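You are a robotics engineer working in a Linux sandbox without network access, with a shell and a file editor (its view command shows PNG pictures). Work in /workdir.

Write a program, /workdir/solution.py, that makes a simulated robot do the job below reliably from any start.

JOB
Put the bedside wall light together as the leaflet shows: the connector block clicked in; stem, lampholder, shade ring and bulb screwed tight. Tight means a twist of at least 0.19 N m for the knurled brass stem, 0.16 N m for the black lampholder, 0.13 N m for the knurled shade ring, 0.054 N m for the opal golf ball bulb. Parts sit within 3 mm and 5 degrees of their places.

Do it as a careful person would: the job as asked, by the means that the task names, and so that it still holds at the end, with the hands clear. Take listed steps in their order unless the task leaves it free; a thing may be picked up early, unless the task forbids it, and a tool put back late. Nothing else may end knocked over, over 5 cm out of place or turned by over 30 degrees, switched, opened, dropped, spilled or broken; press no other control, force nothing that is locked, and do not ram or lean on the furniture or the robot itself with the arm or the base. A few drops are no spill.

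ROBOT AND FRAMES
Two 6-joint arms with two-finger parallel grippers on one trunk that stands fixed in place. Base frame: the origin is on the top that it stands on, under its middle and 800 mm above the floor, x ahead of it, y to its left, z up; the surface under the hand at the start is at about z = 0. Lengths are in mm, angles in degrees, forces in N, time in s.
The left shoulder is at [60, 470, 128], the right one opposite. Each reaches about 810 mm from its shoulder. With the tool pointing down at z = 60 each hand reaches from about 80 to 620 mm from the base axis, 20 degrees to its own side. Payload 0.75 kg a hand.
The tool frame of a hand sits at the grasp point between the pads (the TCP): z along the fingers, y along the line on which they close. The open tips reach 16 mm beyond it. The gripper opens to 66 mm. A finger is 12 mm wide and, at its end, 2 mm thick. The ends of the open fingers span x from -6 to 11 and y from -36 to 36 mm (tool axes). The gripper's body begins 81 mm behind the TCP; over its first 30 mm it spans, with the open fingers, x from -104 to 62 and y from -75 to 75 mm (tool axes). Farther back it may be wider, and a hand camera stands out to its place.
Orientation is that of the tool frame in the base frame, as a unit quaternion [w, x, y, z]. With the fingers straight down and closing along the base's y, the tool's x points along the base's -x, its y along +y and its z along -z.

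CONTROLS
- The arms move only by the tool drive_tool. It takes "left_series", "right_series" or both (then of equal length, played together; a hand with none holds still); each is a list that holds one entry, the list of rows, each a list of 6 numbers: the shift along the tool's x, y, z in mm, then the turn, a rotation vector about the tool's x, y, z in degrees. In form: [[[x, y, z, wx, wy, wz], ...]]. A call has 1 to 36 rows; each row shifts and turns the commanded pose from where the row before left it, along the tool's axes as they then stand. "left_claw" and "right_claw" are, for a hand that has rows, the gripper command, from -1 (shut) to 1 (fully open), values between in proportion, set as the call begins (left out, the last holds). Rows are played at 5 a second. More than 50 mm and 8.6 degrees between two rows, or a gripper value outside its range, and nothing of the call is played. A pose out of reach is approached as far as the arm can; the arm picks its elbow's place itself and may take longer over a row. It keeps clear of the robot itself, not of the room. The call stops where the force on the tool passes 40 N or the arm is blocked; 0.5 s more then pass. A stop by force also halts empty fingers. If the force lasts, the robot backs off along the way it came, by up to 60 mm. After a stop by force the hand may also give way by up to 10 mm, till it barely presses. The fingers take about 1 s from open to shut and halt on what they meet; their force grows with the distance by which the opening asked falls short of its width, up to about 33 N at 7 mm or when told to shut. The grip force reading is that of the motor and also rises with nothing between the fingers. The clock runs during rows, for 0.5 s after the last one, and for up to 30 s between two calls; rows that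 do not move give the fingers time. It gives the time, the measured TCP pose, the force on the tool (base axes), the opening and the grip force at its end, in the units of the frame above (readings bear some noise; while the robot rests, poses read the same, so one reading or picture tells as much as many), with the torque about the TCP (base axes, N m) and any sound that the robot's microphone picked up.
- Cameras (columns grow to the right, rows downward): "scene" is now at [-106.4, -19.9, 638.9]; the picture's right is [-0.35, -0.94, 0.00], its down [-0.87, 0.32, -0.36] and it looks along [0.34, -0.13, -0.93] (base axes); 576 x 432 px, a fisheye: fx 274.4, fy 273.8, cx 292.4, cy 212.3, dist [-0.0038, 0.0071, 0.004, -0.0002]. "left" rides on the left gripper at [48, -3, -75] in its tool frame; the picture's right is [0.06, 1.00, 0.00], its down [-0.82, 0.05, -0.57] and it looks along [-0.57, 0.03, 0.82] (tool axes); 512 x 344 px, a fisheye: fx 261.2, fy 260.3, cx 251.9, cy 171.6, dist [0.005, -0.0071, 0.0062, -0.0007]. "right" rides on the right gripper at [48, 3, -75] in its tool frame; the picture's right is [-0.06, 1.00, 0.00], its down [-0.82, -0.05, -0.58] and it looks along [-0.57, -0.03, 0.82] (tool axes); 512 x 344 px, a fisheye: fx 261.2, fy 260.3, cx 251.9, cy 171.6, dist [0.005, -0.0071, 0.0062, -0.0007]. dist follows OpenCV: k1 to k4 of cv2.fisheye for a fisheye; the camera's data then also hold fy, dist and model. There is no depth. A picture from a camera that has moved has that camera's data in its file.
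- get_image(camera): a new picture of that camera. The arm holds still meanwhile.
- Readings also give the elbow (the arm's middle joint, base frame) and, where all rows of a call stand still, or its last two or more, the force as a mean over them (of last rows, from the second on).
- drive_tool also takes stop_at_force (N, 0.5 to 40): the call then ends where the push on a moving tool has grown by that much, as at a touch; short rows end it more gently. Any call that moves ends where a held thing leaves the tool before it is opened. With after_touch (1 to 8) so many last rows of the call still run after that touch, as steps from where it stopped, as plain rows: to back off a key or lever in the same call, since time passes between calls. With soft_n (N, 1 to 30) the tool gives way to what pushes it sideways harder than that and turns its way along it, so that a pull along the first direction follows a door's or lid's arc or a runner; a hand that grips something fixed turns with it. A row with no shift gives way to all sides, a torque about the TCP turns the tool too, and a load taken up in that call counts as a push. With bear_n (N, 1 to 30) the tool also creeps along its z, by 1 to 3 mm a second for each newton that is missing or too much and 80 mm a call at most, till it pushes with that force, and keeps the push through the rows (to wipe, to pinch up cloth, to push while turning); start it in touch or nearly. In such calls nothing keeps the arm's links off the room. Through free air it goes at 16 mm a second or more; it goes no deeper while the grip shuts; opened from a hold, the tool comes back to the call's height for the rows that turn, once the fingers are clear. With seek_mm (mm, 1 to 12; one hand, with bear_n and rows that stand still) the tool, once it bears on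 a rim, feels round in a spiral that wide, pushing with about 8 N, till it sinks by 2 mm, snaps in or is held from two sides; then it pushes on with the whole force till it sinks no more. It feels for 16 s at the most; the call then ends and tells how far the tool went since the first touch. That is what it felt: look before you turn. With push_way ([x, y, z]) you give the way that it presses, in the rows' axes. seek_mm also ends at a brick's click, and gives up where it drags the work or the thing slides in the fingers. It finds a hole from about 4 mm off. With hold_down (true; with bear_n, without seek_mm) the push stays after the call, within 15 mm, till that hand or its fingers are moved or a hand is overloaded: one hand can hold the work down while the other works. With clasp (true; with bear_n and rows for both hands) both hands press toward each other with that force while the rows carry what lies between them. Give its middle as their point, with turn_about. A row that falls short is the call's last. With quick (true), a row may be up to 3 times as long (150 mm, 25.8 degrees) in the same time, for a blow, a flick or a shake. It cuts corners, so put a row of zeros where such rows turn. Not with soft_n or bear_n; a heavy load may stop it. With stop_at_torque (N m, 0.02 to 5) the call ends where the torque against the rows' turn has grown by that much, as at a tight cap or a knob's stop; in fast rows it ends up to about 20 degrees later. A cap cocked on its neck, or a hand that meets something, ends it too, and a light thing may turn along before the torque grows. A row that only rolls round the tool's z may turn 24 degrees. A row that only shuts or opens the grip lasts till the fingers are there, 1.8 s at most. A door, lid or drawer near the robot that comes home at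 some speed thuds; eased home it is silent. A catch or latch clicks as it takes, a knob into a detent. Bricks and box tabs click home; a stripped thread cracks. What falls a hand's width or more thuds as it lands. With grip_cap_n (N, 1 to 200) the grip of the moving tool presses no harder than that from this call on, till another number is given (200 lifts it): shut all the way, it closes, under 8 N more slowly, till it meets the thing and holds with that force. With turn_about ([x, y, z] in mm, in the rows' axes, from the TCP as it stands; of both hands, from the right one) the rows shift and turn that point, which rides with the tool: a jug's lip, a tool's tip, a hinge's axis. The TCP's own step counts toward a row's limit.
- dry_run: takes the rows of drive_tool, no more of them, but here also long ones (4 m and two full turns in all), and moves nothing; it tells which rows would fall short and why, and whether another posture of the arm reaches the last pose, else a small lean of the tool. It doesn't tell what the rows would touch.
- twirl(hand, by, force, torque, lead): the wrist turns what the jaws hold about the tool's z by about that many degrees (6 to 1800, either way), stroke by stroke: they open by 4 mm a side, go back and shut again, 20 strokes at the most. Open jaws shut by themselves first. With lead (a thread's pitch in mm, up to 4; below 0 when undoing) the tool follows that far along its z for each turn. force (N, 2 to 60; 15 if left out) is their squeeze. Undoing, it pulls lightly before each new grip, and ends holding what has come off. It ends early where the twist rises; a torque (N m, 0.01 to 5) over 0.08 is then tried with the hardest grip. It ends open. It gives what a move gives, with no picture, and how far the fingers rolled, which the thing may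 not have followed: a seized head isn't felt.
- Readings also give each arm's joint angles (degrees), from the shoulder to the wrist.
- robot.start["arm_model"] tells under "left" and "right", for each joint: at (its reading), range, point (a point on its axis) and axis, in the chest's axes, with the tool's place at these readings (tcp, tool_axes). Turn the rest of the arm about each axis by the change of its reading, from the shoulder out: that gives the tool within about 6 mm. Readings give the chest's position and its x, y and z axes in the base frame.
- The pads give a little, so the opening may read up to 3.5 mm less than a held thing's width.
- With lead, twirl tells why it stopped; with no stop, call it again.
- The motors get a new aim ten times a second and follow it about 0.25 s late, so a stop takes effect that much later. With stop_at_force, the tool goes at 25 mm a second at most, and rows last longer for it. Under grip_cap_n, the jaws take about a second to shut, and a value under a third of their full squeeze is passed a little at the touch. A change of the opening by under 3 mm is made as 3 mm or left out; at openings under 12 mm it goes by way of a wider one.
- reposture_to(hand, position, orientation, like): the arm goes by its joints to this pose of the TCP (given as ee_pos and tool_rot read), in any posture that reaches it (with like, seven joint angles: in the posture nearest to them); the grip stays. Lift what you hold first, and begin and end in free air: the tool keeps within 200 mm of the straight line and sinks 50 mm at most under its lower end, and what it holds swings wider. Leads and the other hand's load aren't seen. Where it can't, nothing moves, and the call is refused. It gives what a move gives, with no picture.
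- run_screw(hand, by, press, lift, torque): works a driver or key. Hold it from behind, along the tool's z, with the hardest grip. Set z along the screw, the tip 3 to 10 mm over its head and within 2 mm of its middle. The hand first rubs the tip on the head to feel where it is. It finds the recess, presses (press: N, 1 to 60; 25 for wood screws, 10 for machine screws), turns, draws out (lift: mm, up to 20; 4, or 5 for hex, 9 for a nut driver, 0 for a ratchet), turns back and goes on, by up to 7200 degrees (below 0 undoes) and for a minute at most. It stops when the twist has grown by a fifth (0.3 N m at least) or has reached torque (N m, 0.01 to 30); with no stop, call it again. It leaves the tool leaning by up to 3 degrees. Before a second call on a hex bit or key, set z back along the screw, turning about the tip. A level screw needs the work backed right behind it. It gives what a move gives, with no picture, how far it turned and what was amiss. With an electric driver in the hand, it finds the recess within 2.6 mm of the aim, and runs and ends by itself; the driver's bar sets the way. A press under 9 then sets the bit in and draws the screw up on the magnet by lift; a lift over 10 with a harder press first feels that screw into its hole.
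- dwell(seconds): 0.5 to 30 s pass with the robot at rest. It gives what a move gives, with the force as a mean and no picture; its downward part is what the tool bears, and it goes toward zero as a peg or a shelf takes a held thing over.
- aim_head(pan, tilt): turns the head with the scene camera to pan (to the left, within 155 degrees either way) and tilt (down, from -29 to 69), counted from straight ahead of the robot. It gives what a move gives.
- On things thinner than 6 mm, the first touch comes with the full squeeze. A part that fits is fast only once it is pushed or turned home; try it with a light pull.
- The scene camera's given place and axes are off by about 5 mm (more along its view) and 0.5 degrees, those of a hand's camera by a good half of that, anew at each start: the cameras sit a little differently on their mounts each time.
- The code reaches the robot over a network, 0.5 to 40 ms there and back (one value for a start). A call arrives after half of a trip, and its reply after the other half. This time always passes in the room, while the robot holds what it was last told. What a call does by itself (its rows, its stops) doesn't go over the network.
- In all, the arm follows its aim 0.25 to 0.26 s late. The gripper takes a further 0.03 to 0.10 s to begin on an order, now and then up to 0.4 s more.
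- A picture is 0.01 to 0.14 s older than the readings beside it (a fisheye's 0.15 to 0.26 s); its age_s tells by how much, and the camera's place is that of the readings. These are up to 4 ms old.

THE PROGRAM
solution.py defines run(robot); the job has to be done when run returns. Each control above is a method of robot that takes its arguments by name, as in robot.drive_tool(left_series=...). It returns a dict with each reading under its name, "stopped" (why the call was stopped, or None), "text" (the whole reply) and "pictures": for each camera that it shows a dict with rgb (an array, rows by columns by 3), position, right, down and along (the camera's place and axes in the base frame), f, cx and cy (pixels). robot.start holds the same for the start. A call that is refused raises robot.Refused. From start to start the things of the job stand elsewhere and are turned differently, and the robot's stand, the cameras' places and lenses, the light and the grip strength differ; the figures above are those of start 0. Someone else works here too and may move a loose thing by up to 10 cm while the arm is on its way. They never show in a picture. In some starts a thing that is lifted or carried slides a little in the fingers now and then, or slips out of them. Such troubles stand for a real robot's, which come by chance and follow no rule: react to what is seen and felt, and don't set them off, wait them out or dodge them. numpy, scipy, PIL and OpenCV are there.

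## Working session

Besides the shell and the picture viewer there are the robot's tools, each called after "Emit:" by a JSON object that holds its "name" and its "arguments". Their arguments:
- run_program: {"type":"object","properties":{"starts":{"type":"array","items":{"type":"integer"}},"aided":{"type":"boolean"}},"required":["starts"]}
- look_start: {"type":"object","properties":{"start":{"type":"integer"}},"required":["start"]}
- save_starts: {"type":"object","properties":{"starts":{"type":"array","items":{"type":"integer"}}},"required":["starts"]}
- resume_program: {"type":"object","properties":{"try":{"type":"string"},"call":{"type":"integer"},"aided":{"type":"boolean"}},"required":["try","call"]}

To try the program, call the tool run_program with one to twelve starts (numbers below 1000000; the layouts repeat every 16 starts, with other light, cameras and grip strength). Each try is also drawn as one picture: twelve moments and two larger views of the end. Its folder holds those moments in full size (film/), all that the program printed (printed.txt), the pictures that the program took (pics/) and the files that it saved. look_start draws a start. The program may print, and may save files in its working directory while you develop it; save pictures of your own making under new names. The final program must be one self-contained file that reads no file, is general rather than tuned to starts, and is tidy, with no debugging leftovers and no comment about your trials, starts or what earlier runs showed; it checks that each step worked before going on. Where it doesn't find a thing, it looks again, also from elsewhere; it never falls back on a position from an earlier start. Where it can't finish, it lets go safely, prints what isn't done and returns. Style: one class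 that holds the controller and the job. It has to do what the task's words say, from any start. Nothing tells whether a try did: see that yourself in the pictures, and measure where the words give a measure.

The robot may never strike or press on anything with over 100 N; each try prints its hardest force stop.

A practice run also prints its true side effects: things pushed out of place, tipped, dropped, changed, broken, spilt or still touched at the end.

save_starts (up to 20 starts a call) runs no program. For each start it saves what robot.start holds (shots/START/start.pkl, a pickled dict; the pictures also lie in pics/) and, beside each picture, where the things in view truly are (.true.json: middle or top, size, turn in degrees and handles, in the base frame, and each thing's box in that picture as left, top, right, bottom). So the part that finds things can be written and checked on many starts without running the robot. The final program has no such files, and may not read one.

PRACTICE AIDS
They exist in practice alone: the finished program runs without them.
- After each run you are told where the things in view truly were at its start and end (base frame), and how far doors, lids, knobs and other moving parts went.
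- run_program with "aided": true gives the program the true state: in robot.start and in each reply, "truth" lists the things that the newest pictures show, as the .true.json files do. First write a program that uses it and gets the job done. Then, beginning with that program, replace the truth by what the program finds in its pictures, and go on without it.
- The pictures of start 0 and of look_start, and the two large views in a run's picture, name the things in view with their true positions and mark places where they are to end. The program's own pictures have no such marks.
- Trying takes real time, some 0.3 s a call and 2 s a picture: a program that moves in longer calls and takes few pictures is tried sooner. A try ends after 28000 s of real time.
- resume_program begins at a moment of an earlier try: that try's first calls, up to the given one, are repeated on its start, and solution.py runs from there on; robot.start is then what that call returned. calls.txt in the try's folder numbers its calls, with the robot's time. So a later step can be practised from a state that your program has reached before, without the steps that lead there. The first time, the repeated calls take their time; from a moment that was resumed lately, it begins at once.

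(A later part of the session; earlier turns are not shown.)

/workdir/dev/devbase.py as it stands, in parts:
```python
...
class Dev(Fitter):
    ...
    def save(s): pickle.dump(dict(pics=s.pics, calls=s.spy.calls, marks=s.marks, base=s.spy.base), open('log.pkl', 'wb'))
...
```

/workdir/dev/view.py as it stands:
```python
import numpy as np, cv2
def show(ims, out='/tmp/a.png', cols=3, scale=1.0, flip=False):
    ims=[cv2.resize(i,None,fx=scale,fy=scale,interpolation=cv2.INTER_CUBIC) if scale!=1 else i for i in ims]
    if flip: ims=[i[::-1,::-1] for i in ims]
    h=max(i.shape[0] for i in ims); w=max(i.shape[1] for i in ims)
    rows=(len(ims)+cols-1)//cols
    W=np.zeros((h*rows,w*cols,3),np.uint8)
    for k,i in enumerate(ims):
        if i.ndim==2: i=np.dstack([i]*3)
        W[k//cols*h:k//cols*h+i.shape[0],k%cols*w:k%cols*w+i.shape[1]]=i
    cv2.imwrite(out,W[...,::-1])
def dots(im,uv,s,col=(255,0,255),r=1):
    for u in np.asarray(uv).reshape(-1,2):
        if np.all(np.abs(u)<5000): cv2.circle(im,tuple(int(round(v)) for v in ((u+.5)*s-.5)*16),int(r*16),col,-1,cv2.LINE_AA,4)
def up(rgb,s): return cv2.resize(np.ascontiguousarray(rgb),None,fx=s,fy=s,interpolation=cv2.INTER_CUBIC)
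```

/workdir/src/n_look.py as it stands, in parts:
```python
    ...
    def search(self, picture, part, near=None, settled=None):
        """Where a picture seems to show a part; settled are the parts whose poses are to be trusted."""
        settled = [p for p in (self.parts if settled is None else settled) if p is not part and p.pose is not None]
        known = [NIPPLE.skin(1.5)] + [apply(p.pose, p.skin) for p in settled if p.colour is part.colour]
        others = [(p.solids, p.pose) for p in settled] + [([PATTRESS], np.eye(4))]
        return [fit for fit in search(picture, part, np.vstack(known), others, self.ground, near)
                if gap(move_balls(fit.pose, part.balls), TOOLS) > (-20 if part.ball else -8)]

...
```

```bash
cd /workdir && cat src/p_job.py src/z_run.py src/m_motion.py
```

```text
    # ------------------------------------------------------------- fitting

    def on_lamp(self, part):
        """Whether the part is on its post or in its socket, at whatever height."""
        offset = part.pose[:3, 3] - part.seat[:3, 3]
        return np.hypot(*offset[:2]) < 6 and -4 < offset[2] < part.entry + 2 and tilt_of(part.pose) < 25

    def peck(self, arm, part, end, offset):
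        """Tries the held part at an offset from its axis; tells whether it went in."""
        mouth = shift(*offset, part.entry) @ end
        self.hover(arm, shift(z=2.5) @ mouth)
        for depth in (min(5, part.bite + 3), part.bite + 4.5):
            self.lower(arm, shift(z=-depth) @ mouth)
            if part.watched:
                self.measure_held(arm, True)
            sunk = mouth[2, 3] - part.pose[2, 3]
            if not 1 < sunk < part.bite:
                break
        self.touched()
        return sunk >= part.bite

    def insert(self, arm, part, end):
        """Lowers the held part over its post or into its socket; where it lands on the rim, tries round about."""
        self.carry(arm, shift(z=part.above) @ end)
        if part.watched:
            self.measure_held(arm, True)
        for count, offset in enumerate(PECKS):
            if count or part.watched or part is self.cover:
                self.check_hold(arm, self.slide(arm, shift(*offset, part.entry + 6) @ end @ inv(arm.grip), .2))
                self.measure_held(arm, part.watched)
            if self.peck(arm, part, end, offset):
                self.park(self.other(arm))
                return end if part.watched else pose(np.r_[part.pose[:2, 3], end[2, 3]], end[:3, :3])
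        raise RuntimeError('it does not go in')

    def press(self, arm):
        """Presses straight down from where the hand is, ever harder; tells whether something clicked."""
        for force in range(10, 45, 4):
            torques = force / 1000 * np.degrees(-self.tool(arm)[2, :3] @ joint_slopes(arm, arm.q)[:3])
            goal = arm.q + torques / STIFFNESS - lag(arm, arm.q, np.clip(torques, -1, 1))
            if not self.send(arm, paced(arm, [arm.command, goal], .2) + [goal]) or self.clicked():
                break
        return self.clicked()

    def clicked(self):
        return any('snap' in sound or 'click' in sound for sound in self.sounds)

    def click_in(self, part):
        """Presses the block, which lies between its clips, home with the shut fingertips."""
        moves = self.narrow(self.moves(part, part.holds[:1]), part.pose, 0)
        demand(moves, 'no hand can press it')
        arm, tool = moves[0].arm, moves[0].poses[0] @ shift(z=2 * part.middle[2]) @ pose(R=DOWN) @ shift(-4, 0, -16.5)
        self.track_lamp(arm)
        self.travel(arm, motor_angles(arm, shift(z=BACK) @ tool))
        self.spread(arm, 0)
        self.settle(arm, shift(z=5) @ tool)
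        self.slide(arm, shift(z=-1) @ tool, .1, free=False)
        part.secured = self.press(arm)
        self.withdraw(arm)
        self.touched()
        demand(part.secured, 'it does not click in')

    def wound_back(self, arm, tool):
        """The tool's pose, turned about the lamp's axis to where a clockwise stroke begins."""
        for _ in range(2):
            tool = turn(z=arm.sense * motor_angles(arm, tool)[5] + STROKE / 2) @ tool
        return tool

    def stroke(self, arm, part, push):
        """Turns the part clockwise in a light grip as far as the wrist goes; tells whether it met its seat."""
        thread, start = part.thread, arm.q[5]
        self.slide(arm, shift(z=-push - thread.pitch / 2) @ self.tool(arm), .2, still=0, free=False)
        pace = 7 if part.pose[2, 3] - part.seat[2, 3] < thread.pitch + 2 else 15
        free = self.roll(arm, min(STROKE / 2, arm.sense * arm.command[5] + 35 * pace), pace, stop_at_torque=thread.snug)
        part.pose = shift(z=max(part.seat[2, 3], part.pose[2, 3] - thread.pitch * abs(arm.q[5] - start) / 360))
        self.touched()
        demand(self.holding(arm), 'the fingers slid off it')
        return not free

    def tighten(self, arm, part, twist):
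        """Turns on slowly in a firm grip; tells whether the twist rose by that much."""
        self.shut(arm, part.squeeze)
        free = self.roll(arm, arm.sense * arm.command[5] + 28, .8, stop_at_torque=twist)
        demand(self.holding(arm), 'the fingers slid off it')
        return not free and 'torque grew' in self.reply['text']

    def regrip(self, arm, part):
        """Opens the hand, turns it back round a part that is on its thread, and takes that anew."""
        hold = part.thread.hold
        self.release(arm, 12)
        demand(self.roll(arm, -STROKE / 2, 23.5, still=3), 'the hand met something')
        fit = self.fit_part(part, [self.snap(arm)], part.pose, (.5, .5, 2.5, 1, 1, .1))
        if fit.share > .45:
            part.pose = shift(z=max(part.seat[2, 3], (part.pose[2, 3] + fit.pose[2, 3]) / 2))
        self.settle(arm, self.wound_back(arm, part.pose @ hold.tool), .8, 4)
        self.shut(arm, part.thread.squeeze)
        arm.width = hold.width
        demand(self.holding(arm), 'it is no longer on its thread')

    def reach_thread(self, part):
        """Brings an open hand down round a part that stands on its thread; gives that arm."""
        hold = part.thread.hold
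        moves = self.narrow(self.moves(part, [hold]), shift(z=part.pose[2, 3]), 0)
        demand(moves, 'no hand can turn it')
        arm = moves[0].arm
        self.track_lamp(arm)
        grasp = apply(part.pose, (0, 0, apply(hold.tool, (0, 0, 5))[2]))
        tool = self.wound_back(arm, shift(z=part.pose[2, 3]) @ hold.tool)
        self.travel(arm, motor_angles(arm, shift(*grasp[:2], BACK) @ tool))
        self.spread(arm, moves[0].opening)
        self.settle(arm, shift(*grasp[:2], 24) @ tool, 1.2)
        demand(self.slide(arm, shift(*grasp[:2]) @ tool, .15), 'the fingers met something')
        self.shut(arm, part.thread.squeeze)
        arm.width = hold.width
        demand(self.holding(arm), 'it is no longer on its thread')
        self.slide(arm, tool, .1, free=False)
        part.pose = shift(z=part.pose[2, 3])
        return arm

    def screw(self, arm, part):
        """Screws the part that the hand grips down stroke by stroke, till it is tight."""
        thread, arm.held, snug = part.thread, None, False
        twists = [1.15 * thread.tight + .04, 1.1 * thread.tight + .02]
        if np.hypot(*self.tool(arm)[:2, 3]) > 1.8 or tilt_of(self.tool(arm)) < 177.5:
            self.regrip(arm, part)
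        for count in range(int(part.entry / thread.pitch) + 8):
            if self.stroke(arm, part, .3 if count else 2):
                self.regrip(arm, part)
                part.secured = self.tighten(arm, part, twists[snug])
                snug = True
            if part.secured:
                break
            self.regrip(arm, part)
        self.release(arm, 12)
        self.withdraw(arm)
        demand(part.secured, 'it does not get tight')

    def install(self, move):
        """Fits the part that the hand holds."""
        arm, part, end = move.arm, move.part, move.end
        turning = part.thread is not None and move.hold is part.thread.hold
        if turning:
            end = self.wound_back(arm, end @ inv(arm.grip)) @ arm.grip
        self.sounds = []
        end = self.insert(arm, part, end)
        if not turning or part.pose[2, 3] > end[2, 3] + 10:
            self.lower(arm, shift(z=6.5 if turning else 4.5 if part.thread else -1.5) @ end)
        if turning and part.pose[2, 3] < end[2, 3] + 13:
            self.shut(arm, part.thread.squeeze)
            self.screw(arm, part)
        else:
            part.secured = part is self.block and self.press(arm)
            self.release(arm)
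            self.withdraw(arm)
        self.touched()

    def inspect(self, part):
        """Measures from two sides how a part sits or lies on the lamp; tells whether it is on its post."""
        middle, pictures = apply(part.seat, part.middle), []
        for _ in range(4):
            picture = self.look_at(middle, 125 + part.radius, tilts=(20, 35, 50), across=True,
                                   unlike=[picture.pose[:3, 3] for picture in pictures])
            demand(picture, 'its seat can not be seen')
            if not picture.arm.sighted:
                self.track_lamp(picture.arm)
                picture.pose = true_tool(picture.arm, picture.q) @ true_mount(picture.arm)
            pictures.append(picture)
            if len(pictures) > 1:
                fit = max((self.fit_part(part, pictures[-2:], shift(z=z) @ part.seat, (2, 2, 3, 4, 4, 4))
                           for z in np.linspace(0, part.entry, 4)), key=lambda f: f.merit)
                if not .25 < fit.share < .5:
                    break
        fit = reaimed(part, pictures[-2:], fit, self.screens(part), 45)
        if fit.share <= .4 and part.perches:
            fit = max((self.fit_part(part, pictures[-2:], T, LOOSELY, (9, 5, 3, 2)) for T in part.perches),
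                      key=lambda f: f.merit)
            fit = reaimed(part, pictures[-2:], fit, self.screens(part), 70)
        if fit.share > .4:
            part.pose = fit.pose
        return fit.share > .4 and self.on_lamp(part)

    def seated(self, part, leeway):
        miss = apply(part.pose, part.middle) - apply(part.seat, part.middle)
        turned = rot_vector(part.seat[:3, :3].T @ part.pose[:3, :3])
        return np.linalg.norm(miss) < leeway and np.linalg.norm(turned[:2 if part.round else 3]) < 4.5

    def recover(self, move):
        """Gets the hands empty and clear after a setback; what is held goes back where it was taken."""
        for arm in self.arms:
            if arm.held:
                try:
                    self.check_hold(arm, self.slide(arm, shift(z=arm.held.above) @ self.tool(arm), .2))
                    self.put_back(move)
                except (RuntimeError, self.robot.Refused):
                    arm.held = None
            close = arm.opening < 64 or self.clearance(arm, [arm.q], self.bodies(), hand_balls(66)) < 12
            if close and not arm.parked:
                arm.width = max(arm.opening, 10)
                self.release(arm)
                self.withdraw(arm)

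    def whereabouts(self, part, handled):
        """Measures where a part is; while one that was handled is missing, the arms keep clear of the lamp's top."""
        if part.pose is None or not self.on_lamp(part) or not self.inspect(part):
            part.secured = False
            places = [part.seat, shift(z=part.entry) @ part.seat] + part.perches[::5]
            self.phantoms = [(part.solids, T) for T in places if handled]
            self.find(part)
        self.phantoms = []

    def fit(self, part):
        """Gets one part onto the lamp, trying anew after setbacks."""
        setbacks, retightened, move = 0, 0, None
        for _ in range(24):
            try:
                self.whereabouts(part, move is not None)
                loose = not part.secured and (part.thread or part is self.block)
                if self.seated(part, 2.7 + min(retightened, 2)) and not loose:
                    part.fitted, part.pose, self.landmarks = True, part.seat, part.landmarks
                    return
                retightened, part.secured = retightened + part.secured, False
                if part.thread and self.on_lamp(part):
                    demand(retightened < 4, 'it is tight, but not on its seat')
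                    self.screw(self.reach_thread(part), part)
                    continue
                if part is self.block and self.seated(part, 2.7):
                    self.click_in(part)
                    continue
                move = self.choose_move(part)
                for arm in (self.other(move.arm), move.arm)[not part.watched:] if move.final else ():
                    self.track_lamp(arm)
                self.pick(move)
                if move.final:
                    self.install(move)
                else:
                    self.put_down(move.arm, move.end)
                    move.part.failures = []
            except (RuntimeError, self.robot.Refused) as trouble:
                setbacks += 1
                print(f'{part.name}: {trouble}')
                if move:
                    move.part.failures.append(move)
                self.recover(move)
                if setbacks == 8:
                    break
        raise RuntimeError(f'the {part.name} could not be fitted')

    def work(self):
        try:
            self.find_bench()
            self.survey()
            self.learn_arms()
            for part in self.parts:
                self.fit(part)
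                print(f'{part.name}: fitted')
        except (RuntimeError, self.robot.Refused) as trouble:
            print(f'Stopped: {trouble}.')
        for arm in self.arms:
            try:
                self.park(arm)
            except (RuntimeError, self.robot.Refused) as trouble:
                print(f'The {arm.hand} arm is not parked: {trouble}.')
        undone = [part.name for part in self.parts if not part.fitted]
        print('Not done: ' + ', '.join(undone) + '.' if undone else 'The wall light is put together.')


def run(robot):
    Fitter(robot).work()


def demand(condition, trouble):
    """Breaks off the present step unless the condition holds."""
    if not condition:
        raise RuntimeError(trouble)


class Fitter:
    """Puts the wall light together."""

    def __init__(self, robot):
        self.robot = robot
        self.arms = [make_arm(robot.start, hand) for hand in ('left', 'right')]
        self.parts = make_parts()
        self.block, self.cover, _, _, _, self.shade, _, _ = self.parts
        self.scenery, self.phantoms, self.landmarks, self.sounds = [], [], BENCH, []
        self.note(robot.start)

    # -------------------------------------------------------------- motion

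    def note(self, reply):
        self.reply = reply
        self.sounds.append(str(reply.get('heard', '')))
        for arm in self.arms:
            arm.q, arm.opening = read_joints(arm, reply), reply[arm.hand + '_opening']

    def send(self, arm, commands, opening=None, **options):
        """Plays commands for the joints as rows for the tool; tells whether all were played."""
        arm.parked = False
        for first in range(0, len(commands), 36):
            aims = [forward(arm, q)[0] for q in [arm.command] + commands[first:first + 36]]
            call = {arm.hand + '_series': [[untwist(inv(a) @ b).round(5).tolist() for a, b in zip(aims, aims[1:])]]}
            if opening is not None:
                call[arm.hand + '_claw'] = float(np.clip(opening / 33 - 1, -1, 1))
            self.note(self.robot.drive_tool(**call, **options))
            if self.reply['stopped'] or 'out of reach' in self.reply['text']:
                arm.command = arm.q - (0 if self.reply['stopped'] else lag(arm, arm.q, 0))
                return False
            arm.command = commands[first:first + 36][-1]
        return True

    def follow(self, arm, path, speed=1., still=1, free=True, **options):
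        """Leads the joints along a path of angles, commanding each ahead by its lag."""
        ways, here, commands = play_of(arm, arm.q, arm.command), arm.q, []
        for q in paced(arm, [arm.q] + list(path), speed):
            ways = np.clip(ways + (q - here) / .04, -1, 1)
            last, ahead, here = (commands or [arm.command])[-1], limited(arm, q - lag(arm, q, ways)), q
            commands += paced(arm, [last, ahead], 1.55, ease=False)
        done = self.send(arm, commands + commands[-1:] * still, **options)
        if done and free:
            ways = np.where(np.abs(ways) == 1, ways, play_of(arm, arm.q, arm.command))
            arm.command = arm.command + .7 * (arm.q - lag(arm, arm.q, ways) - arm.command)
        return done

    def tool(self, arm):
        return true_tool(arm, arm.q)

    def other(self, arm):
        return self.arms[arm is self.arms[0]]

    def bodies(self, but=None):
        return [(part.solids, part.pose) for part in self.parts if part.pose is not None and part is not but]

    def obstacles(self, arm, but=None):
        """What an arm keeps clear of, with the other arm parked or else about to lower what it holds."""
        other = self.other(arm)
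        claim = bulk(other, other.q, (0, 25)) if other.held else bulk(other, other.home)
        return self.scenery + self.phantoms + self.bodies(but) + [(MAST, true_base(arm, arm.faults)), claim]

    def clearance(self, arm, path, bodies, hand):
        return gap(np.vstack([arm_balls(arm, q, hand) for q in path]), bodies)

    def route(self, arm, goal):
        """A free path to the goal.

        It is straight, or higher, or has the arm drawn in or swung round the mast's front; where
        none of these is free, the best of them is bent at random till it is.
        """
        hand, other = hand_balls(arm.opening), self.other(arm)
        bodies = self.obstacles(arm, arm.held) + [bulk(other, other.q)]
        if arm.held:
            hand = np.vstack([hand, move_balls(arm.grip, arm.held.balls)])
        ends = [(balls[:, :3], gaps(balls, bodies, 14)) for balls in (arm_balls(arm, q, hand) for q in (arm.q, goal))]

        def lack(via):
            """How far a path falls short of the least room, and of the wanted; both are less near a tight end."""
            balls = np.array([arm_balls(arm, q, hand) for q in paced(arm, [arm.q] + via + [goal], .6, ease=False)])
            rooms = gaps(np.vstack(balls), bodies, 14).reshape(balls.shape[:2])
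            wanted = np.min([room - 1.5 + .15 * np.linalg.norm(balls[..., :3] - at, axis=-1) for at, room in ends], 0)
            return max(0, np.max(np.minimum(wanted, 4) - 2 - rooms)), np.max(np.minimum(wanted, 12) - rooms)

        def raised(q, height):
            lifted = motor_angles(arm, shift(z=height) @ true_tool(arm, q)) if height else q
            near = slack(arm, lifted) > -5 and abs(lifted - q).max() < 90
            return limited(arm, lifted) if near else q - (0, height / 8, 0, 0, 0, 0)

        def level(height):
            return [raised(q, max(0, height - true_tool(arm, q)[2, 3])) for q in (arm.q, goal)]

        def folded(q, share):
            return q + share * (arm.home - q) * (0, 1, 1, 1, 1, 0)

        def swung(q, by):
            return np.r_[min(arm.q[0], goal[0]) - by, q[1:]]

        def jostled(q):
            other = q + dice.normal(size=6) * dice.choice((0, 3, 10))
            return limited(arm, other) if slack(arm, other) > min(0, slack(arm, q)) else q

        levels = [level(height) for height in (0, 90, 120, 160, 200, 250, 290)]
        vias = levels + [[a, folded(a, share), folded(b, share), b] for share in (.3, .6, 1) for a, b in levels[::2]]
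        vias += [[a, swung(a, by), swung(b, by), b] for by in (0, 8, 16) for a, b in levels[::2]]
        best, dice = (np.inf, np.inf, []), np.random.default_rng(0)
        for count in range(len(vias) + 400):
            if best[1] <= 0 or best[0] <= 0 and count >= len(vias):
                break
            via = vias[count] if count < len(vias) else [jostled(q) for q in best[2]]
            best = min(best, (*lack(via), via), key=lambda way: way[:2])
        demand(best[0] <= 0, 'the arm has no free way')
        return best[2] + [goal]

    def travel(self, arm, goal):
        if not self.other(arm).held:
            self.park(self.other(arm))
        demand(self.follow(arm, self.route(arm, goal), .8 if arm.held else 1.3), 'the arm was stopped on its way')

    def park(self, arm):
        if not arm.parked:
            demand(self.follow(arm, self.route(arm, arm.home), 1.4), 'the arm was stopped on its way back')
            arm.parked = True

    def slide(self, arm, goal, speed=.3, **options):
        """Moves the tool straight to a pose."""
        path = line(arm, self.tool(arm), goal)
        demand(slack(arm, path[-1]) > -4 and np.abs(np.diff([arm.q] + path, axis=0)).max() < 30, 'out of reach')
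        return self.follow(arm, path, speed, **options)

    def settle(self, arm, goal, within=.7, tries=6, point=(0, 0, 0)):
        """Corrects the tool's pose till a point that rides with it is where the goal has it."""
        for _ in range(tries):
            miss = apply(self.tool(arm), point) - apply(goal, point)
            if np.linalg.norm(miss * (1, 1, .5)) < within and angle_between(self.tool(arm)[:3, 0], goal[:3, 0]) < 1.5:
                break
            demand(self.slide(arm, goal, .4), 'the hand met something')

    def roll(self, arm, angle, pace, still=0, **options):
        """Rolls the hand clockwise, or back, to an angle of the wrist, by so many degrees a row."""
        goal = np.r_[arm.command[:5], arm.sense * angle]
        rows = int(abs(goal[5] - arm.command[5]) / pace) + 1
        return self.send(arm, list(np.linspace(arm.command, goal, rows + 1)[1:]) + [goal] * still, **options)

    def spread(self, arm, opening):
        self.send(arm, [arm.command] * 4, opening, grip_cap_n=200)

    def shut(self, arm, squeeze):
        """Shuts the fingers, and waits till they press."""
        self.send(arm, [arm.command] * (8 if squeeze >= 8 else 12), 0, grip_cap_n=squeeze)
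        for _ in range(4):
            if self.reply[arm.hand + '_grasp_force'] < .6 * min(squeeze, 20):
                self.send(arm, [arm.command] * 3)
```

```bash
cd /workdir && cat dev/slides.py; sed -n '/^def fit_held/,/^def /p' src/*.py; grep -h "measure_held fit" runs/03[1-9]_*/log.txt | sed -E 's/ +/ /g' | awk '{s=substr($5,5)+0; if (s<0.40) print}' | cut -c1-200 | head -60
```

```text
import re,glob,sys,numpy as np
np.set_printoptions(precision=1,suppress=True)
for f in sorted(glob.glob('/workdir/runs/0[23]*/log.txt')):
    if not sys.argv[1]<=f.split('/')[-2]: continue
    last=None
    for l in open(f):
        if '> pick' in l: last=None
        m=re.search(r'^\s*(\d+).*measure_held +fit\(([\d.]+) of (\d+).*?\) ([a-z ]+): mine \[(.*?)\] t([\d.]+) ERR(\S*) \[(.*?)\] t(\d+).*grip <\[(.*?)\] t([\d.]+)',l)
        if not m: continue
        g=np.array(m[10].split(),float); e=np.array(m[8].split(),float)
        if last is not None and m[4] not in('shade','bulb'):
            d=g-last[0]
            if np.linalg.norm(d)>1.6 or np.linalg.norm(e)>3.2:
                print(f.split('/')[-2],m[1],'%-10s'%m[4][:10],'share',m[2],m[3],'dgrip',d,'err before',last[1],'after',e,m[7],'t',m[6],m[9],'z',m[5].split()[-1])
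        last=(g,e)
def fit_held(part, pictures, grip, others):
    """Fits a held part's pose in the tool's frame: near where it was, or else where it has slid to."""
    if part.watched:
        pivot, fit = PINCH, fit_part(part, pictures, grip, (1.5, 1, 1.5, 3, 4, 2), others, (8, 5, 3, 2, 2), PINCH)
    else:
        pivot, fit = None, fit_part(part, pictures, grip, (.8, .3, .15, .4, 1, .5), others, (3, 2, 2))
    if fit.share < .8:
        spread = (3, 1, 3, 3, 6, 2) if part.watched else (3, .5, 3, 1, 6, 1)
        slid = max((fit_part(part, pictures, nudged(grip, PINCH, x), spread, others, (7, 5, 3, 2, 2), pivot)
                    for x in SLIDES), key=lambda f: f.support)
        before, after = (project(pictures[0], apply(inv(pictures[0].pose) @ f.pose, part.skin)) for f in (fit, slid))
        plain = part.watched or np.linalg.norm(after - before, axis=1).mean() > 5
        if slid.share > fit.share + (.15 if plain else part.fickle) and slid.support > fit.support + 4:
            fit = slid
    return reaimed(part, pictures, fit, others, 34 if fit.share > .55 else 180)


def search(picture, part, known, others, grounds, near=None):
```

```bash
cd /workdir && cat > dev/shares.py <<'E'
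import re,glob,sys,numpy as np
np.set_printoptions(precision=1,suppress=True)
for f in sorted(glob.glob('/workdir/runs/0[23]*/log.txt')):
    if not sys.argv[1]<=f.split('/')[-2]: continue
    for l in open(f):
        m=re.search(r'^\s*(\d+).*measure_held +fit\(([\d.]+) of (\d+) x\[(.*?)\].*?\) ([a-z ]+): mine \[(.*?)\] t([\d.]+) ERR(\S*) \[(.*?)\] t(\d+).*grip <\[(.*?)\] t([\d.]+)',l)
        if not m: continue
        e=np.array(m[9].split(),float)
        if float(m[2])<.42 or np.linalg.norm(e)>4.5:
            print(f.split('/')[-2],m[1],'%-10s'%m[5][:10],'share',m[2],m[3],'x',np.array(m[4].split(),float),'err',e,'t',m[7],m[10],'grip',np.array(m[11].split(),float))
E
python3 dev/shares.py 028 | cut -c1-170; grep -n "SLIDES" src/*.py
```

```text
028_start24 330 lampholder share 0.80 30 x [ 0.6  0.   0.1 -0.   2.3 -0. ] err [1.2 5.7 1.3] t 100.2 102 grip [-22.8   0.   33.6]
028_start24 333 lampholder share 0.96 29 x [-0.7  0.2  0.   0.1  0.8  0.2] err [-2.   1.2  5.2] t 0.7 2 grip [-23.2   0.1  33.9]
028_start25 285 lampholder share 0.94 31 x [-0.1 -0.   0.  -0.   1.4 -0.1] err [-2.   0.2  5.3] t 1.5 2 grip [-22.4  -0.2  33.9]
028_start26 272 lampholder share 0.96 31 x [-1.1 -0.3  0.  -0.1  0.7 -0.2] err [1.1 1.6 4.1] t 0.8 1 grip [-24.1   0.1  32.4]
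028_start27 271 lampholder share 0.99 31 x [ 0.3 -0.1 -1.4 -0.4 -6.3 -0.4] err [-2.1 -4.   1.3] t 97.4 101 grip [-22.4  -0.   32.5]
028_start27 275 lampholder share 0.96 30 x [-0.2  0.2  0.   0.   1.4  0. ] err [-1.3  0.1  6.6] t 1.5 4 grip [-22.1   0.1  33. ]
028_start27 513 bulb       share 0.89 53 x [-0.1  0.3 -0.2  0.9 -0.1  0.6] err [-7.4 -1.1  0.8] t 72.0 72 grip [-47.4  -0.4  26.4]
028_start30 269 lampholder share 0.78 73 x [-0.9 -0.6  0.7 -0.1 -6.5  0.1] err [-2.8  5.2  2. ] t 6.9 6 grip [29.5 -0.6 29.6]
028_start38 280 lampholder share 0.78 32 x [-0.1  0.4  0.   0.1  1.2  0.2] err [-3.2 -3.3  0.3] t 100.1 102 grip [-22.9   0.4  33.3]
028_start38 283 lampholder share 0.94 31 x [-0.7 -0.6  0.  -0.1  0.7 -0.2] err [-1.9 -2.2  3.7] t 1.3 2 grip [-23.4  -0.1  33.5]
028_start38 521 bulb       share 0.79 84 x [-1.2  0.5  1.2  0.7  3.5 -0.1] err [-6.8 -2.3  0. ] t 94.6 92 grip [47.3  0.3 34. ]
029_start21 532 bulb       share 0.68 43 x [ 0.   0.7 -0.5  0.3  0.   0. ] err [-6.8 -0.3 -0.6] t 69.5 72 grip [-24.1   0.6  52.7]
029_start24 570 bulb       share 0.76 74 x [ 3.8 -0.2 -3.7  0.2 -1.4 -0. ] err [-4.7 -1.4  1.5] t 59.1 59 grip [15.  -0.3 53.2]
029_start24 575 bulb       share 0.60 78 x [-0.7  0.1  1.2 -0.1  0.4  0. ] err [-5.3 -0.8 -0.3] t 58.8 58 grip [14.3 -0.  54.2]
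029_start24 585 bulb       share 0.71 75 x [-0.1 -0.2 -0.5  0.9 -0.2 -0.1] err [-5.1 -0.9  1. ] t 60.0 60 grip [14.9 -0.2 52.9]
029_start24 608 bulb       share 0.76 82 x [-0.1 -0.2 -0.9  0.6 -0.  -0.1] err [-4.7 -0.5  1.3] t 60.7 60 grip [15.8 -0.4 56.8]
029_start24 610 bulb       share 0.65 82 x [ 0.1  0.2  0.   0.2  0.1 -0. ] err [-4.4 -1.1  0.7] t 60.4 60 grip [16.  -0.4 56.8]
029_start24 623 bulb       share 0.73 82 x [ 0.1  0.  -0.8  0.3 -0.7 -0. ] err [-5.1 -1.2  0.8] t 59.6 59 grip [16.2 -0.4 56.6]
029_start24 644 bulb       share 0.73 81 x [ 0.3 -0.   0.1 -0.1 -0.4  0. ] err [-5.6 -0.8  0.8] t 60.2 60 grip [15.6  0.1 57.1]
029_start24 649 bulb       share 0.59 91 x [-1.  -0.   1.  -0.   0.1  0. ] err [-4.5 -0.5 -0.4] t 59.7 59 grip [15.   0.1 57.8]
029_start28 549 bulb       share 0.41 47 x [ 0.2 -0.6  0.5 -0.  -0.5  0. ] err [-2.5 23.7 -5.6] t 44.7 71 grip [-36.   -0.8  47.9]
029_start28 552 bulb       share 0.47 50 x [ 2.2  0.8 -0.8 -0.5  3.9 -0.4] err [ 13.6  -3.9 -19.2] t 3.5 105 grip [-35.2   0.7  49.8]
029_start28 555 bulb       share 0.44 136 x [-0.3  0.2  0.5  0.2  0.9  2.1] err [ 13.4 -14.6 -15.1] t 42.5 105 grip [-37.9 -33.4  27.6]
029_start28 559 bulb       share 0.52 110 x [-0.1 -0.  -0.  -2.5 -0.7  5.8] err [ 12.4 -11.2 -14.4] t 46.7 108 grip [-13.6 -50.4  -3.4]
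029_start28 570 bulb       share 0.40 42 x [ 0.8 -0.2  0.2 -0.4  0.   0.2] err [-2.5 23.7 -7.8] t 45.1 80 grip [-12.6 -50.8  -2.9]
029_start28 624 bulb       share 0.81 54 x [-0.7 -0.2 -0.2 -0.7 -0.2 -0.5] err [ 7.2  2.9 -0.4] t 72.9 72 grip [-49.8   0.5  27.3]
029_start35 569 bulb       share 0.83 84 x [ 0.2  0.8 -0.4  0.1 -0.2  0.2] err [5.8 4.1 0.7] t 92.7 93 grip [39.8  1.2 43. ]
030_start42 115 stem       share 0.69 69 x [ 4.   0.3 -3.  -0.1 -0.5  0.2] err [0.7 4.7 2.9] t 0.4 1 grip [26.  -0.2 19.7]
030_start42 533 bulb       share 0.88 90 x [-0.5 -0.5  0.1 -0.5 -0.2 -0.2] err [-4.2 -1.4  1.3] t 72.9 72 grip [-51.1  -0.5   9.4]
030_start44 229 cup        share 0.84 112 x [ 0.4  0.  -0.  -0.   0.4 -0. ] err [3.9 2.2 0.5] t 0.7 0 grip [ 1.3  0.  19.5]
030_start44 545 bulb       share 0.87 92 x [ 0.4  0.6 -0.1  0.3  0.1 -0. ] err [-5.7 -1.6  1.3] t 71.5 71 grip [30.   0.3 55.6]
031_start34 119 stem       share 0.83 64 x [ 1.5  0.2 -4.1  0.2  1.1  0.1] err [-10.8  -1.9   1.2] t 100.4 90 grip [-12.5   0.2  24.1]
031_start34 122 stem       share 0.73 63 x [0.1 0.1 0.  0.1 0.7 0.1] err [-2.3 -2.5  8.7] t 0.5 10 grip [-12.2   0.3  24.3]
031_start36 520 bulb       share 0.91 50 x [-0.9 -0.4 -0.   0.2  2.7  0.4] err [-5.2 -2.  -1.2] t 91.9 95 grip [-45.3  -0.5  29.6]
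031_start37 600 bulb       share 0.70 80 x [-0.4  0.6  0.7  0.1  1.7  0.2] err [ 7.6  2.4 -0.2] t 73.3 72 grip [41.4  1.  42.3]
031_start40 610 bulb       share 0.73 80 x [ 0.7 -0.1  0.1 -0.8 -0.   0.1] err [-6.9 -0.9  0.8] t 60.4 60 grip [17.7  0.8 57.8]
036_start39 743 bulb       share 0.79 50 x [-0.1  0.1  0.2  0.1  2.3 -0. ] err [2.8 8.1 2.3] t 33.2 5 grip [ 3.1  0.2 58.5]
036_start39 746 bulb       share 0.56 48 x [-0.3 -0.1 -0.2 -0.3 -0.1  0. ] err [-6.5 -5.8 -2.1] t 0.4 31 grip [ 2.7  0.3 58.2]
037_start102 155 stem       share 0.58 48 x [-0.1 -0.1  0.  -0.  -0.3 -0. ] err [-0.2  3.5 -2.9] t 0.1 1 grip [-2.7 -0.8 35.7]
037_start103 128 stem       share 0.78 68 x [ 2.6 -1.  -2.5  0.2  5.  -0.2] err [1.5 4.8 1.6] t 5.2 2 grip [22.4 -0.5 24.8]
037_start96 493 bulb       share 0.80 88 x [ 0.2 -0.1  0.3 -0.   1.6  0.2] err [-4.4 -1.3  1.1] t 73.3 73 grip [-51.2  -0.3  10.7]
038_start99 196 stem       share 0.34 68 x [ 0.7  0.2  0.  -0.1 -0.6  0.1] err [-1.   0.6  0.8] t 88.6 90 grip [14.1  0.3 29.9]
038_start99 238 stem       share 0.40 43 x [-0.2  0.1  0.   0.1 -0.2  0. ] err [-1.3  0.3  0.1] t 0.2 2 grip [-0.5  0.3 33. ]
038_start99 249 stem       share 0.38 43 x [ 0.3 -0.   0.  -0.1 -0.8 -0. ] err [-0.8  1.   0.3] t 1.1 3 grip [-0.6  0.3 33. ]
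039_start107 252 lampholder share 0.88 37 x [-4.  -0.1  4.   0.1  2.3  0.1] err [ 1.6  0.8 -4.9] t 7.7 1 grip [-30.3  -0.1  31.4]
039_start108 144 stem       share 0.38 45 x [-0.4 -0.1 -0.  -0.   0.4 -0. ] err [ 0.8 -0.2 -0.5] t 0.4 0 grip [-0.2  0.1 33.8]
039_start112 230 stem       share 0.31 59 x [ 0.1  0.3  0.   0.  -0.1 -0. ] err [-0.5 -0.8  2.7] t 0.5 3 grip [22.4  0.7 23.2]
039_start113 268 lampholder share 0.97 41 x [-2.7 -0.2  7.2  0.   3.6  0. ] err [-0.8  4.6 -1.8] t 108.4 102 grip [-27.3  -0.4  37. ]
039_start113 271 lampholder share 0.84 40 x [-3.9  0.7  0.5 -0.2  0.3 -0.3] err [ 1.6  2.5 -7.4] t 1.0 13 grip [-31.1   0.5  42.6]
039_start114 155 stem       share 0.33 56 x [ 1.9  0.   1.4 -0.3  4.3  0. ] err [-1.2 -2.3 11.9] t 5.1 0 grip [ 3.2  0.3 43.5]
039_start114 158 stem       share 0.26 62 x [ 2.4  0.3 -3.4  0.1 -5.7 -0. ] err [5.2 3.8 3.9] t 5.8 24 grip [ 2.9  0.6 50.2]
src/e_room.py:92:SLIDES = np.array([(x, 0, z, 0, turned, 0) for x, z, turned in ((0, 0, 0), (0, 5, 0), (0, 10, 0), (4, 0, 0), (-4, 0, 0),
src/g_search.py:138:                    for x in SLIDES), key=lambda f: f.support)
```

```bash
cd /workdir && sed -n 88,96p src/e_room.py; ls runs/039_start114/pics | sed -n 1,400p | grep -E "^(14[5-9]|15[0-9]|16[0-9])_" | grep png; grep -n -E "^ *(15[0-9]) " runs/039_start114/calls.txt | cut -c1-200
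```

```text
STROKE = 330.

# The point of the tool about which a held part swings, and ways in which it may have slid.
PINCH = np.array([2., 0., 10.])
SLIDES = np.array([(x, 0, z, 0, turned, 0) for x, z, turned in ((0, 0, 0), (0, 5, 0), (0, 10, 0), (4, 0, 0), (-4, 0, 0),
                                                                (8, 2, 0), (-8, 2, 0), (0, 0, 10), (0, 0, -10))], float)

# How far a loose part may be from a first guess of its pose, in mm and degrees.
LOOSELY = (5, 5, 5, 7, 7, 10)
145_left.png
147_left.png
153_left.png
157_left.png
166_left.png
169_left.png
150:150 302.0 s drive_tool
151:151 304.1 s drive_tool
152:152 305.5 s drive_tool
153:153 307.8 s drive_tool
154:154 309.9 s drive_tool
155:155 310.0 s get_image
156:156 318.0 s drive_tool
157:157 319.5 s drive_tool
158:158 319.5 s get_image
159:159 321.6 s drive_tool
```

```bash
cd /workdir && ls runs/039_start114/pics | grep png | wc -l; ls runs/039_start114/pics | head -30; sed -n 1,60p dev/lib.py
```

```text
176
000_left.json
000_left.png
000_right.json
000_right.png
000_scene.json
000_scene.png
009_scene.json
009_scene.png
010_scene.json
010_scene.png
013_right.json
013_right.png
015_right.json
015_right.png
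018_right.json
018_right.png
020_right.json
020_right.png
023_right.json
023_right.png
025_right.json
025_right.png
030_left.json
030_left.png
032_left.json
032_left.png
035_left.json
035_left.png
037_left.json
037_left.png
import sys, pickle, glob, json, time
sys.path.insert(0,'/workdir/dev')
open('/tmp/all.py','w').write(''.join(open(f).read() for f in sorted(glob.glob('/workdir/src/[a-y]_*.py'))))
exec(compile(open('/tmp/all.py').read(),'/tmp/all.py','exec'))
from view import *
np.set_printoptions(precision=2,suppress=True,linewidth=170)
def draw(im,pic,solids,T,s,others=(),col=(255,0,255),r=.8):
    e=visible_edges(pic,solids,T,others)
    if len(e): dots(im,project(pic,apply(T,e[:,:3])),s,col,r)
def qmat(q): return Rotation.from_quat([q[1],q[2],q[3],q[0]]).as_matrix()
def fit_dims(make,d,items,iters=6,spread=(10,10,10,4,4,4),reach=3,prior=3.,verbose=True,basis=None):
    """items: list of [pic,T,others]; T is refined in place within spread. make(d)->solids"""
    d=np.array(d,float); d0=d.copy(); n=len(d); spread=np.array(spread,float)
    for it in range(iters):
        S=make(d); H=np.eye(n)/prior**2; g=(d0-d)/prior**2; sh=[]
        Sd=[make(d+1e-3*k) for k in np.eye(n)]
        for item in items:
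            pic,T,oth=item
            f=fit_edges([(pic,S,lambda x:T@twist(x),oth)],spread,reaches=(reach,2)); T=item[1]=T@twist(f.x); sh.append(f.share)
            eye=inv(T)[:3,3]; e=np.vstack([s.edges(eye) for s in S]); P=apply(T,e[:,:3])
            ok=shown(pic,project(pic,P))&in_sight(P,[(S,T)]+list(oth))
            E=[np.vstack([s.edges(eye) for s in SS]) for SS in Sd]
            if any(len(x)!=len(e) for x in E) or ok.sum()<8: continue
            e=e[ok]; at,nn=marks(pic,move_edges(T,e)); o,c=find_edges(pic,at,nn,e[:,9:],reach)
            A=np.array([np.sum((project(pic,apply(T,x[ok,:3]))-at)*nn,1)*1e3 for x in E]+[np.sum((project(pic,apply(T@twist(x),e[:,:3]))-at)*nn,1)*100 for x in .01*np.eye(6)]).T
            w=c/(1+(o/(reach/2))**2)**2*(np.abs(A).max(1)<30); M=A.T@(A*w[:,None]); v=A.T@(w*o); K=M[:n,n:]@np.linalg.inv(M[n:,n:]+np.diag(spread**-2))
            H+=M[:n,:n]-K@M[n:,:n]; g+=v[:n]-K@v[n:]
        d=d+np.linalg.solve(H,g)
    if verbose: print(d,'sd',np.sqrt(np.diag(np.linalg.inv(H))),'share',np.mean(sh).round(2),np.min(sh).round(2))
    return d
def crop(pic,centre,half,n=300,gamma=.7,draws=()):
    """upright pinhole crop about a bench point"""
    c=apply(inv(pic.pose),centre); z=unit(c); x=unit(np.cross(z,pic.pose[2,:3]+1e-3*np.array([0,1,0]))); y=np.cross(z,x); g=np.linspace(-half,half,n); u,v=np.meshgrid(g,g)
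    im=(255*(cv2.remap(pic.rgb,project(pic,c+u[...,None]*x+v[...,None]*y).astype(np.float32),None,cv2.INTER_CUBIC).clip(0,255)/255)**gamma).astype(np.uint8)
    for S,T,*oth in draws:
        T=inv(pic.pose)@T; P=apply(T,visible_edges(pic,S,T,*oth)[:,:3]); P=P*(np.linalg.norm(c)/(P@z))[:,None]
        dots(im,(np.c_[P@x,P@y]/half+1)*(n-1)/2,1,(255,0,255),.9)
    return im
def fit_shape(make,d,groups,iters=8,reach=3,prior=2.,spread=(5,5,5,4,4,4)):
    """groups: [T_bench, pictures]; shared dims d"""
    d=np.array(d,float)+.013; d0=d.copy(); n=len(d); spread=np.array(spread,float)
    for it in range(iters):
        S=make(d); H=np.eye(n)/prior**2; g=(d0-d)/prior**2; sh=[]; Sd=[make(d+1e-3*k) for k in np.eye(n)]
        for item in groups:
            T0=item[0]
            f=fit_edges([(p,S,lambda x,p=p:inv(p.pose)@T0@twist(x),()) for p in item[1]],spread,reaches=(reach,2) if it else (8,6,4,3)); item[0]=T0@twist(f.x); sh.append(f.share)
            M=np.zeros((n+6,n+6)); v=np.zeros(n+6)
            for pic in item[1]:
                T=inv(pic.pose)@item[0]; eye=inv(T)[:3,3]; e=np.vstack([s.edges(eye) for s in S]); P=apply(T,e[:,:3])
                ok=shown(pic,project(pic,P))&in_sight(P,[(S,T)]); E=[np.vstack([s.edges(eye) for s in SS]) for SS in Sd]
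                if any(len(x)!=len(e) for x in E) or ok.sum()<8: continue
                e=e[ok]; at,nn=marks(pic,move_edges(T,e)); o,c=find_edges(pic,at,nn,e[:,9:],reach)
                A=np.array([np.sum((project(pic,apply(T,x[ok,:3]))-at)*nn,1)*1e3 for x in E]+[np.sum((project(pic,apply(T@twist(x),e[:,:3]))-at)*nn,1)*100 for x in .01*np.eye(6)]).T
                w=c/(1+(o/(reach/2))**2)**2*(np.abs(A).max(1)<30); M+=A.T@(A*w[:,None]); v+=A.T@(w*o)
            K=M[:n,n:]@np.linalg.inv(M[n:,n:]+np.diag(spread**-2)); H+=M[:n,:n]-K@M[n:,:n]; g+=v[:n]-K@v[n:]
        d=d+np.linalg.solve(H,g)
    print(d,'sd',np.sqrt(np.diag(np.linalg.inv(H))),'share',np.round(sh,2))
    for T,_ in groups: print('   at',T[:3,3],'tilt %.1f'%angle_between(T[:3,2],UP),'head %.0f'%heading(T[:3,2]))
    return d
from PIL import Image
```

```bash
cd /workdir && ls runs/039_start114/pics | grep png | sed -n 36,56p | tr '\n' ' '; python3 - <<'E'
from PIL import Image
import glob
fs=[f for f in sorted(glob.glob('/workdir/runs/039_start114/pics/*_right.png')) if 150<=int(f.split('/')[-1][:3])<=185]
print(fs)
W=Image.new('RGB',(512*3,344*2))
for i,f in enumerate(fs[:6]): W.paste(Image.open(f),(512*(i%3),344*(i//3)))
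W.save('/tmp/v.png')
E
```

```text
135_left.png 137_scene.png 139_left.png 141_left.png 145_left.png 147_left.png 153_left.png 157_left.png 166_left.png 169_left.png 172_right.png 174_right.png 177_right.png 184_right.png 188_right.png 197_right.png 208_right.png 220_right.png 222_right.png 224_right.png 226_right.png ['/workdir/runs/039_start114/pics/172_right.png', '/workdir/runs/039_start114/pics/174_right.png', '/workdir/runs/039_start114/pics/177_right.png', '/workdir/runs/039_start114/pics/184_right.png']
```

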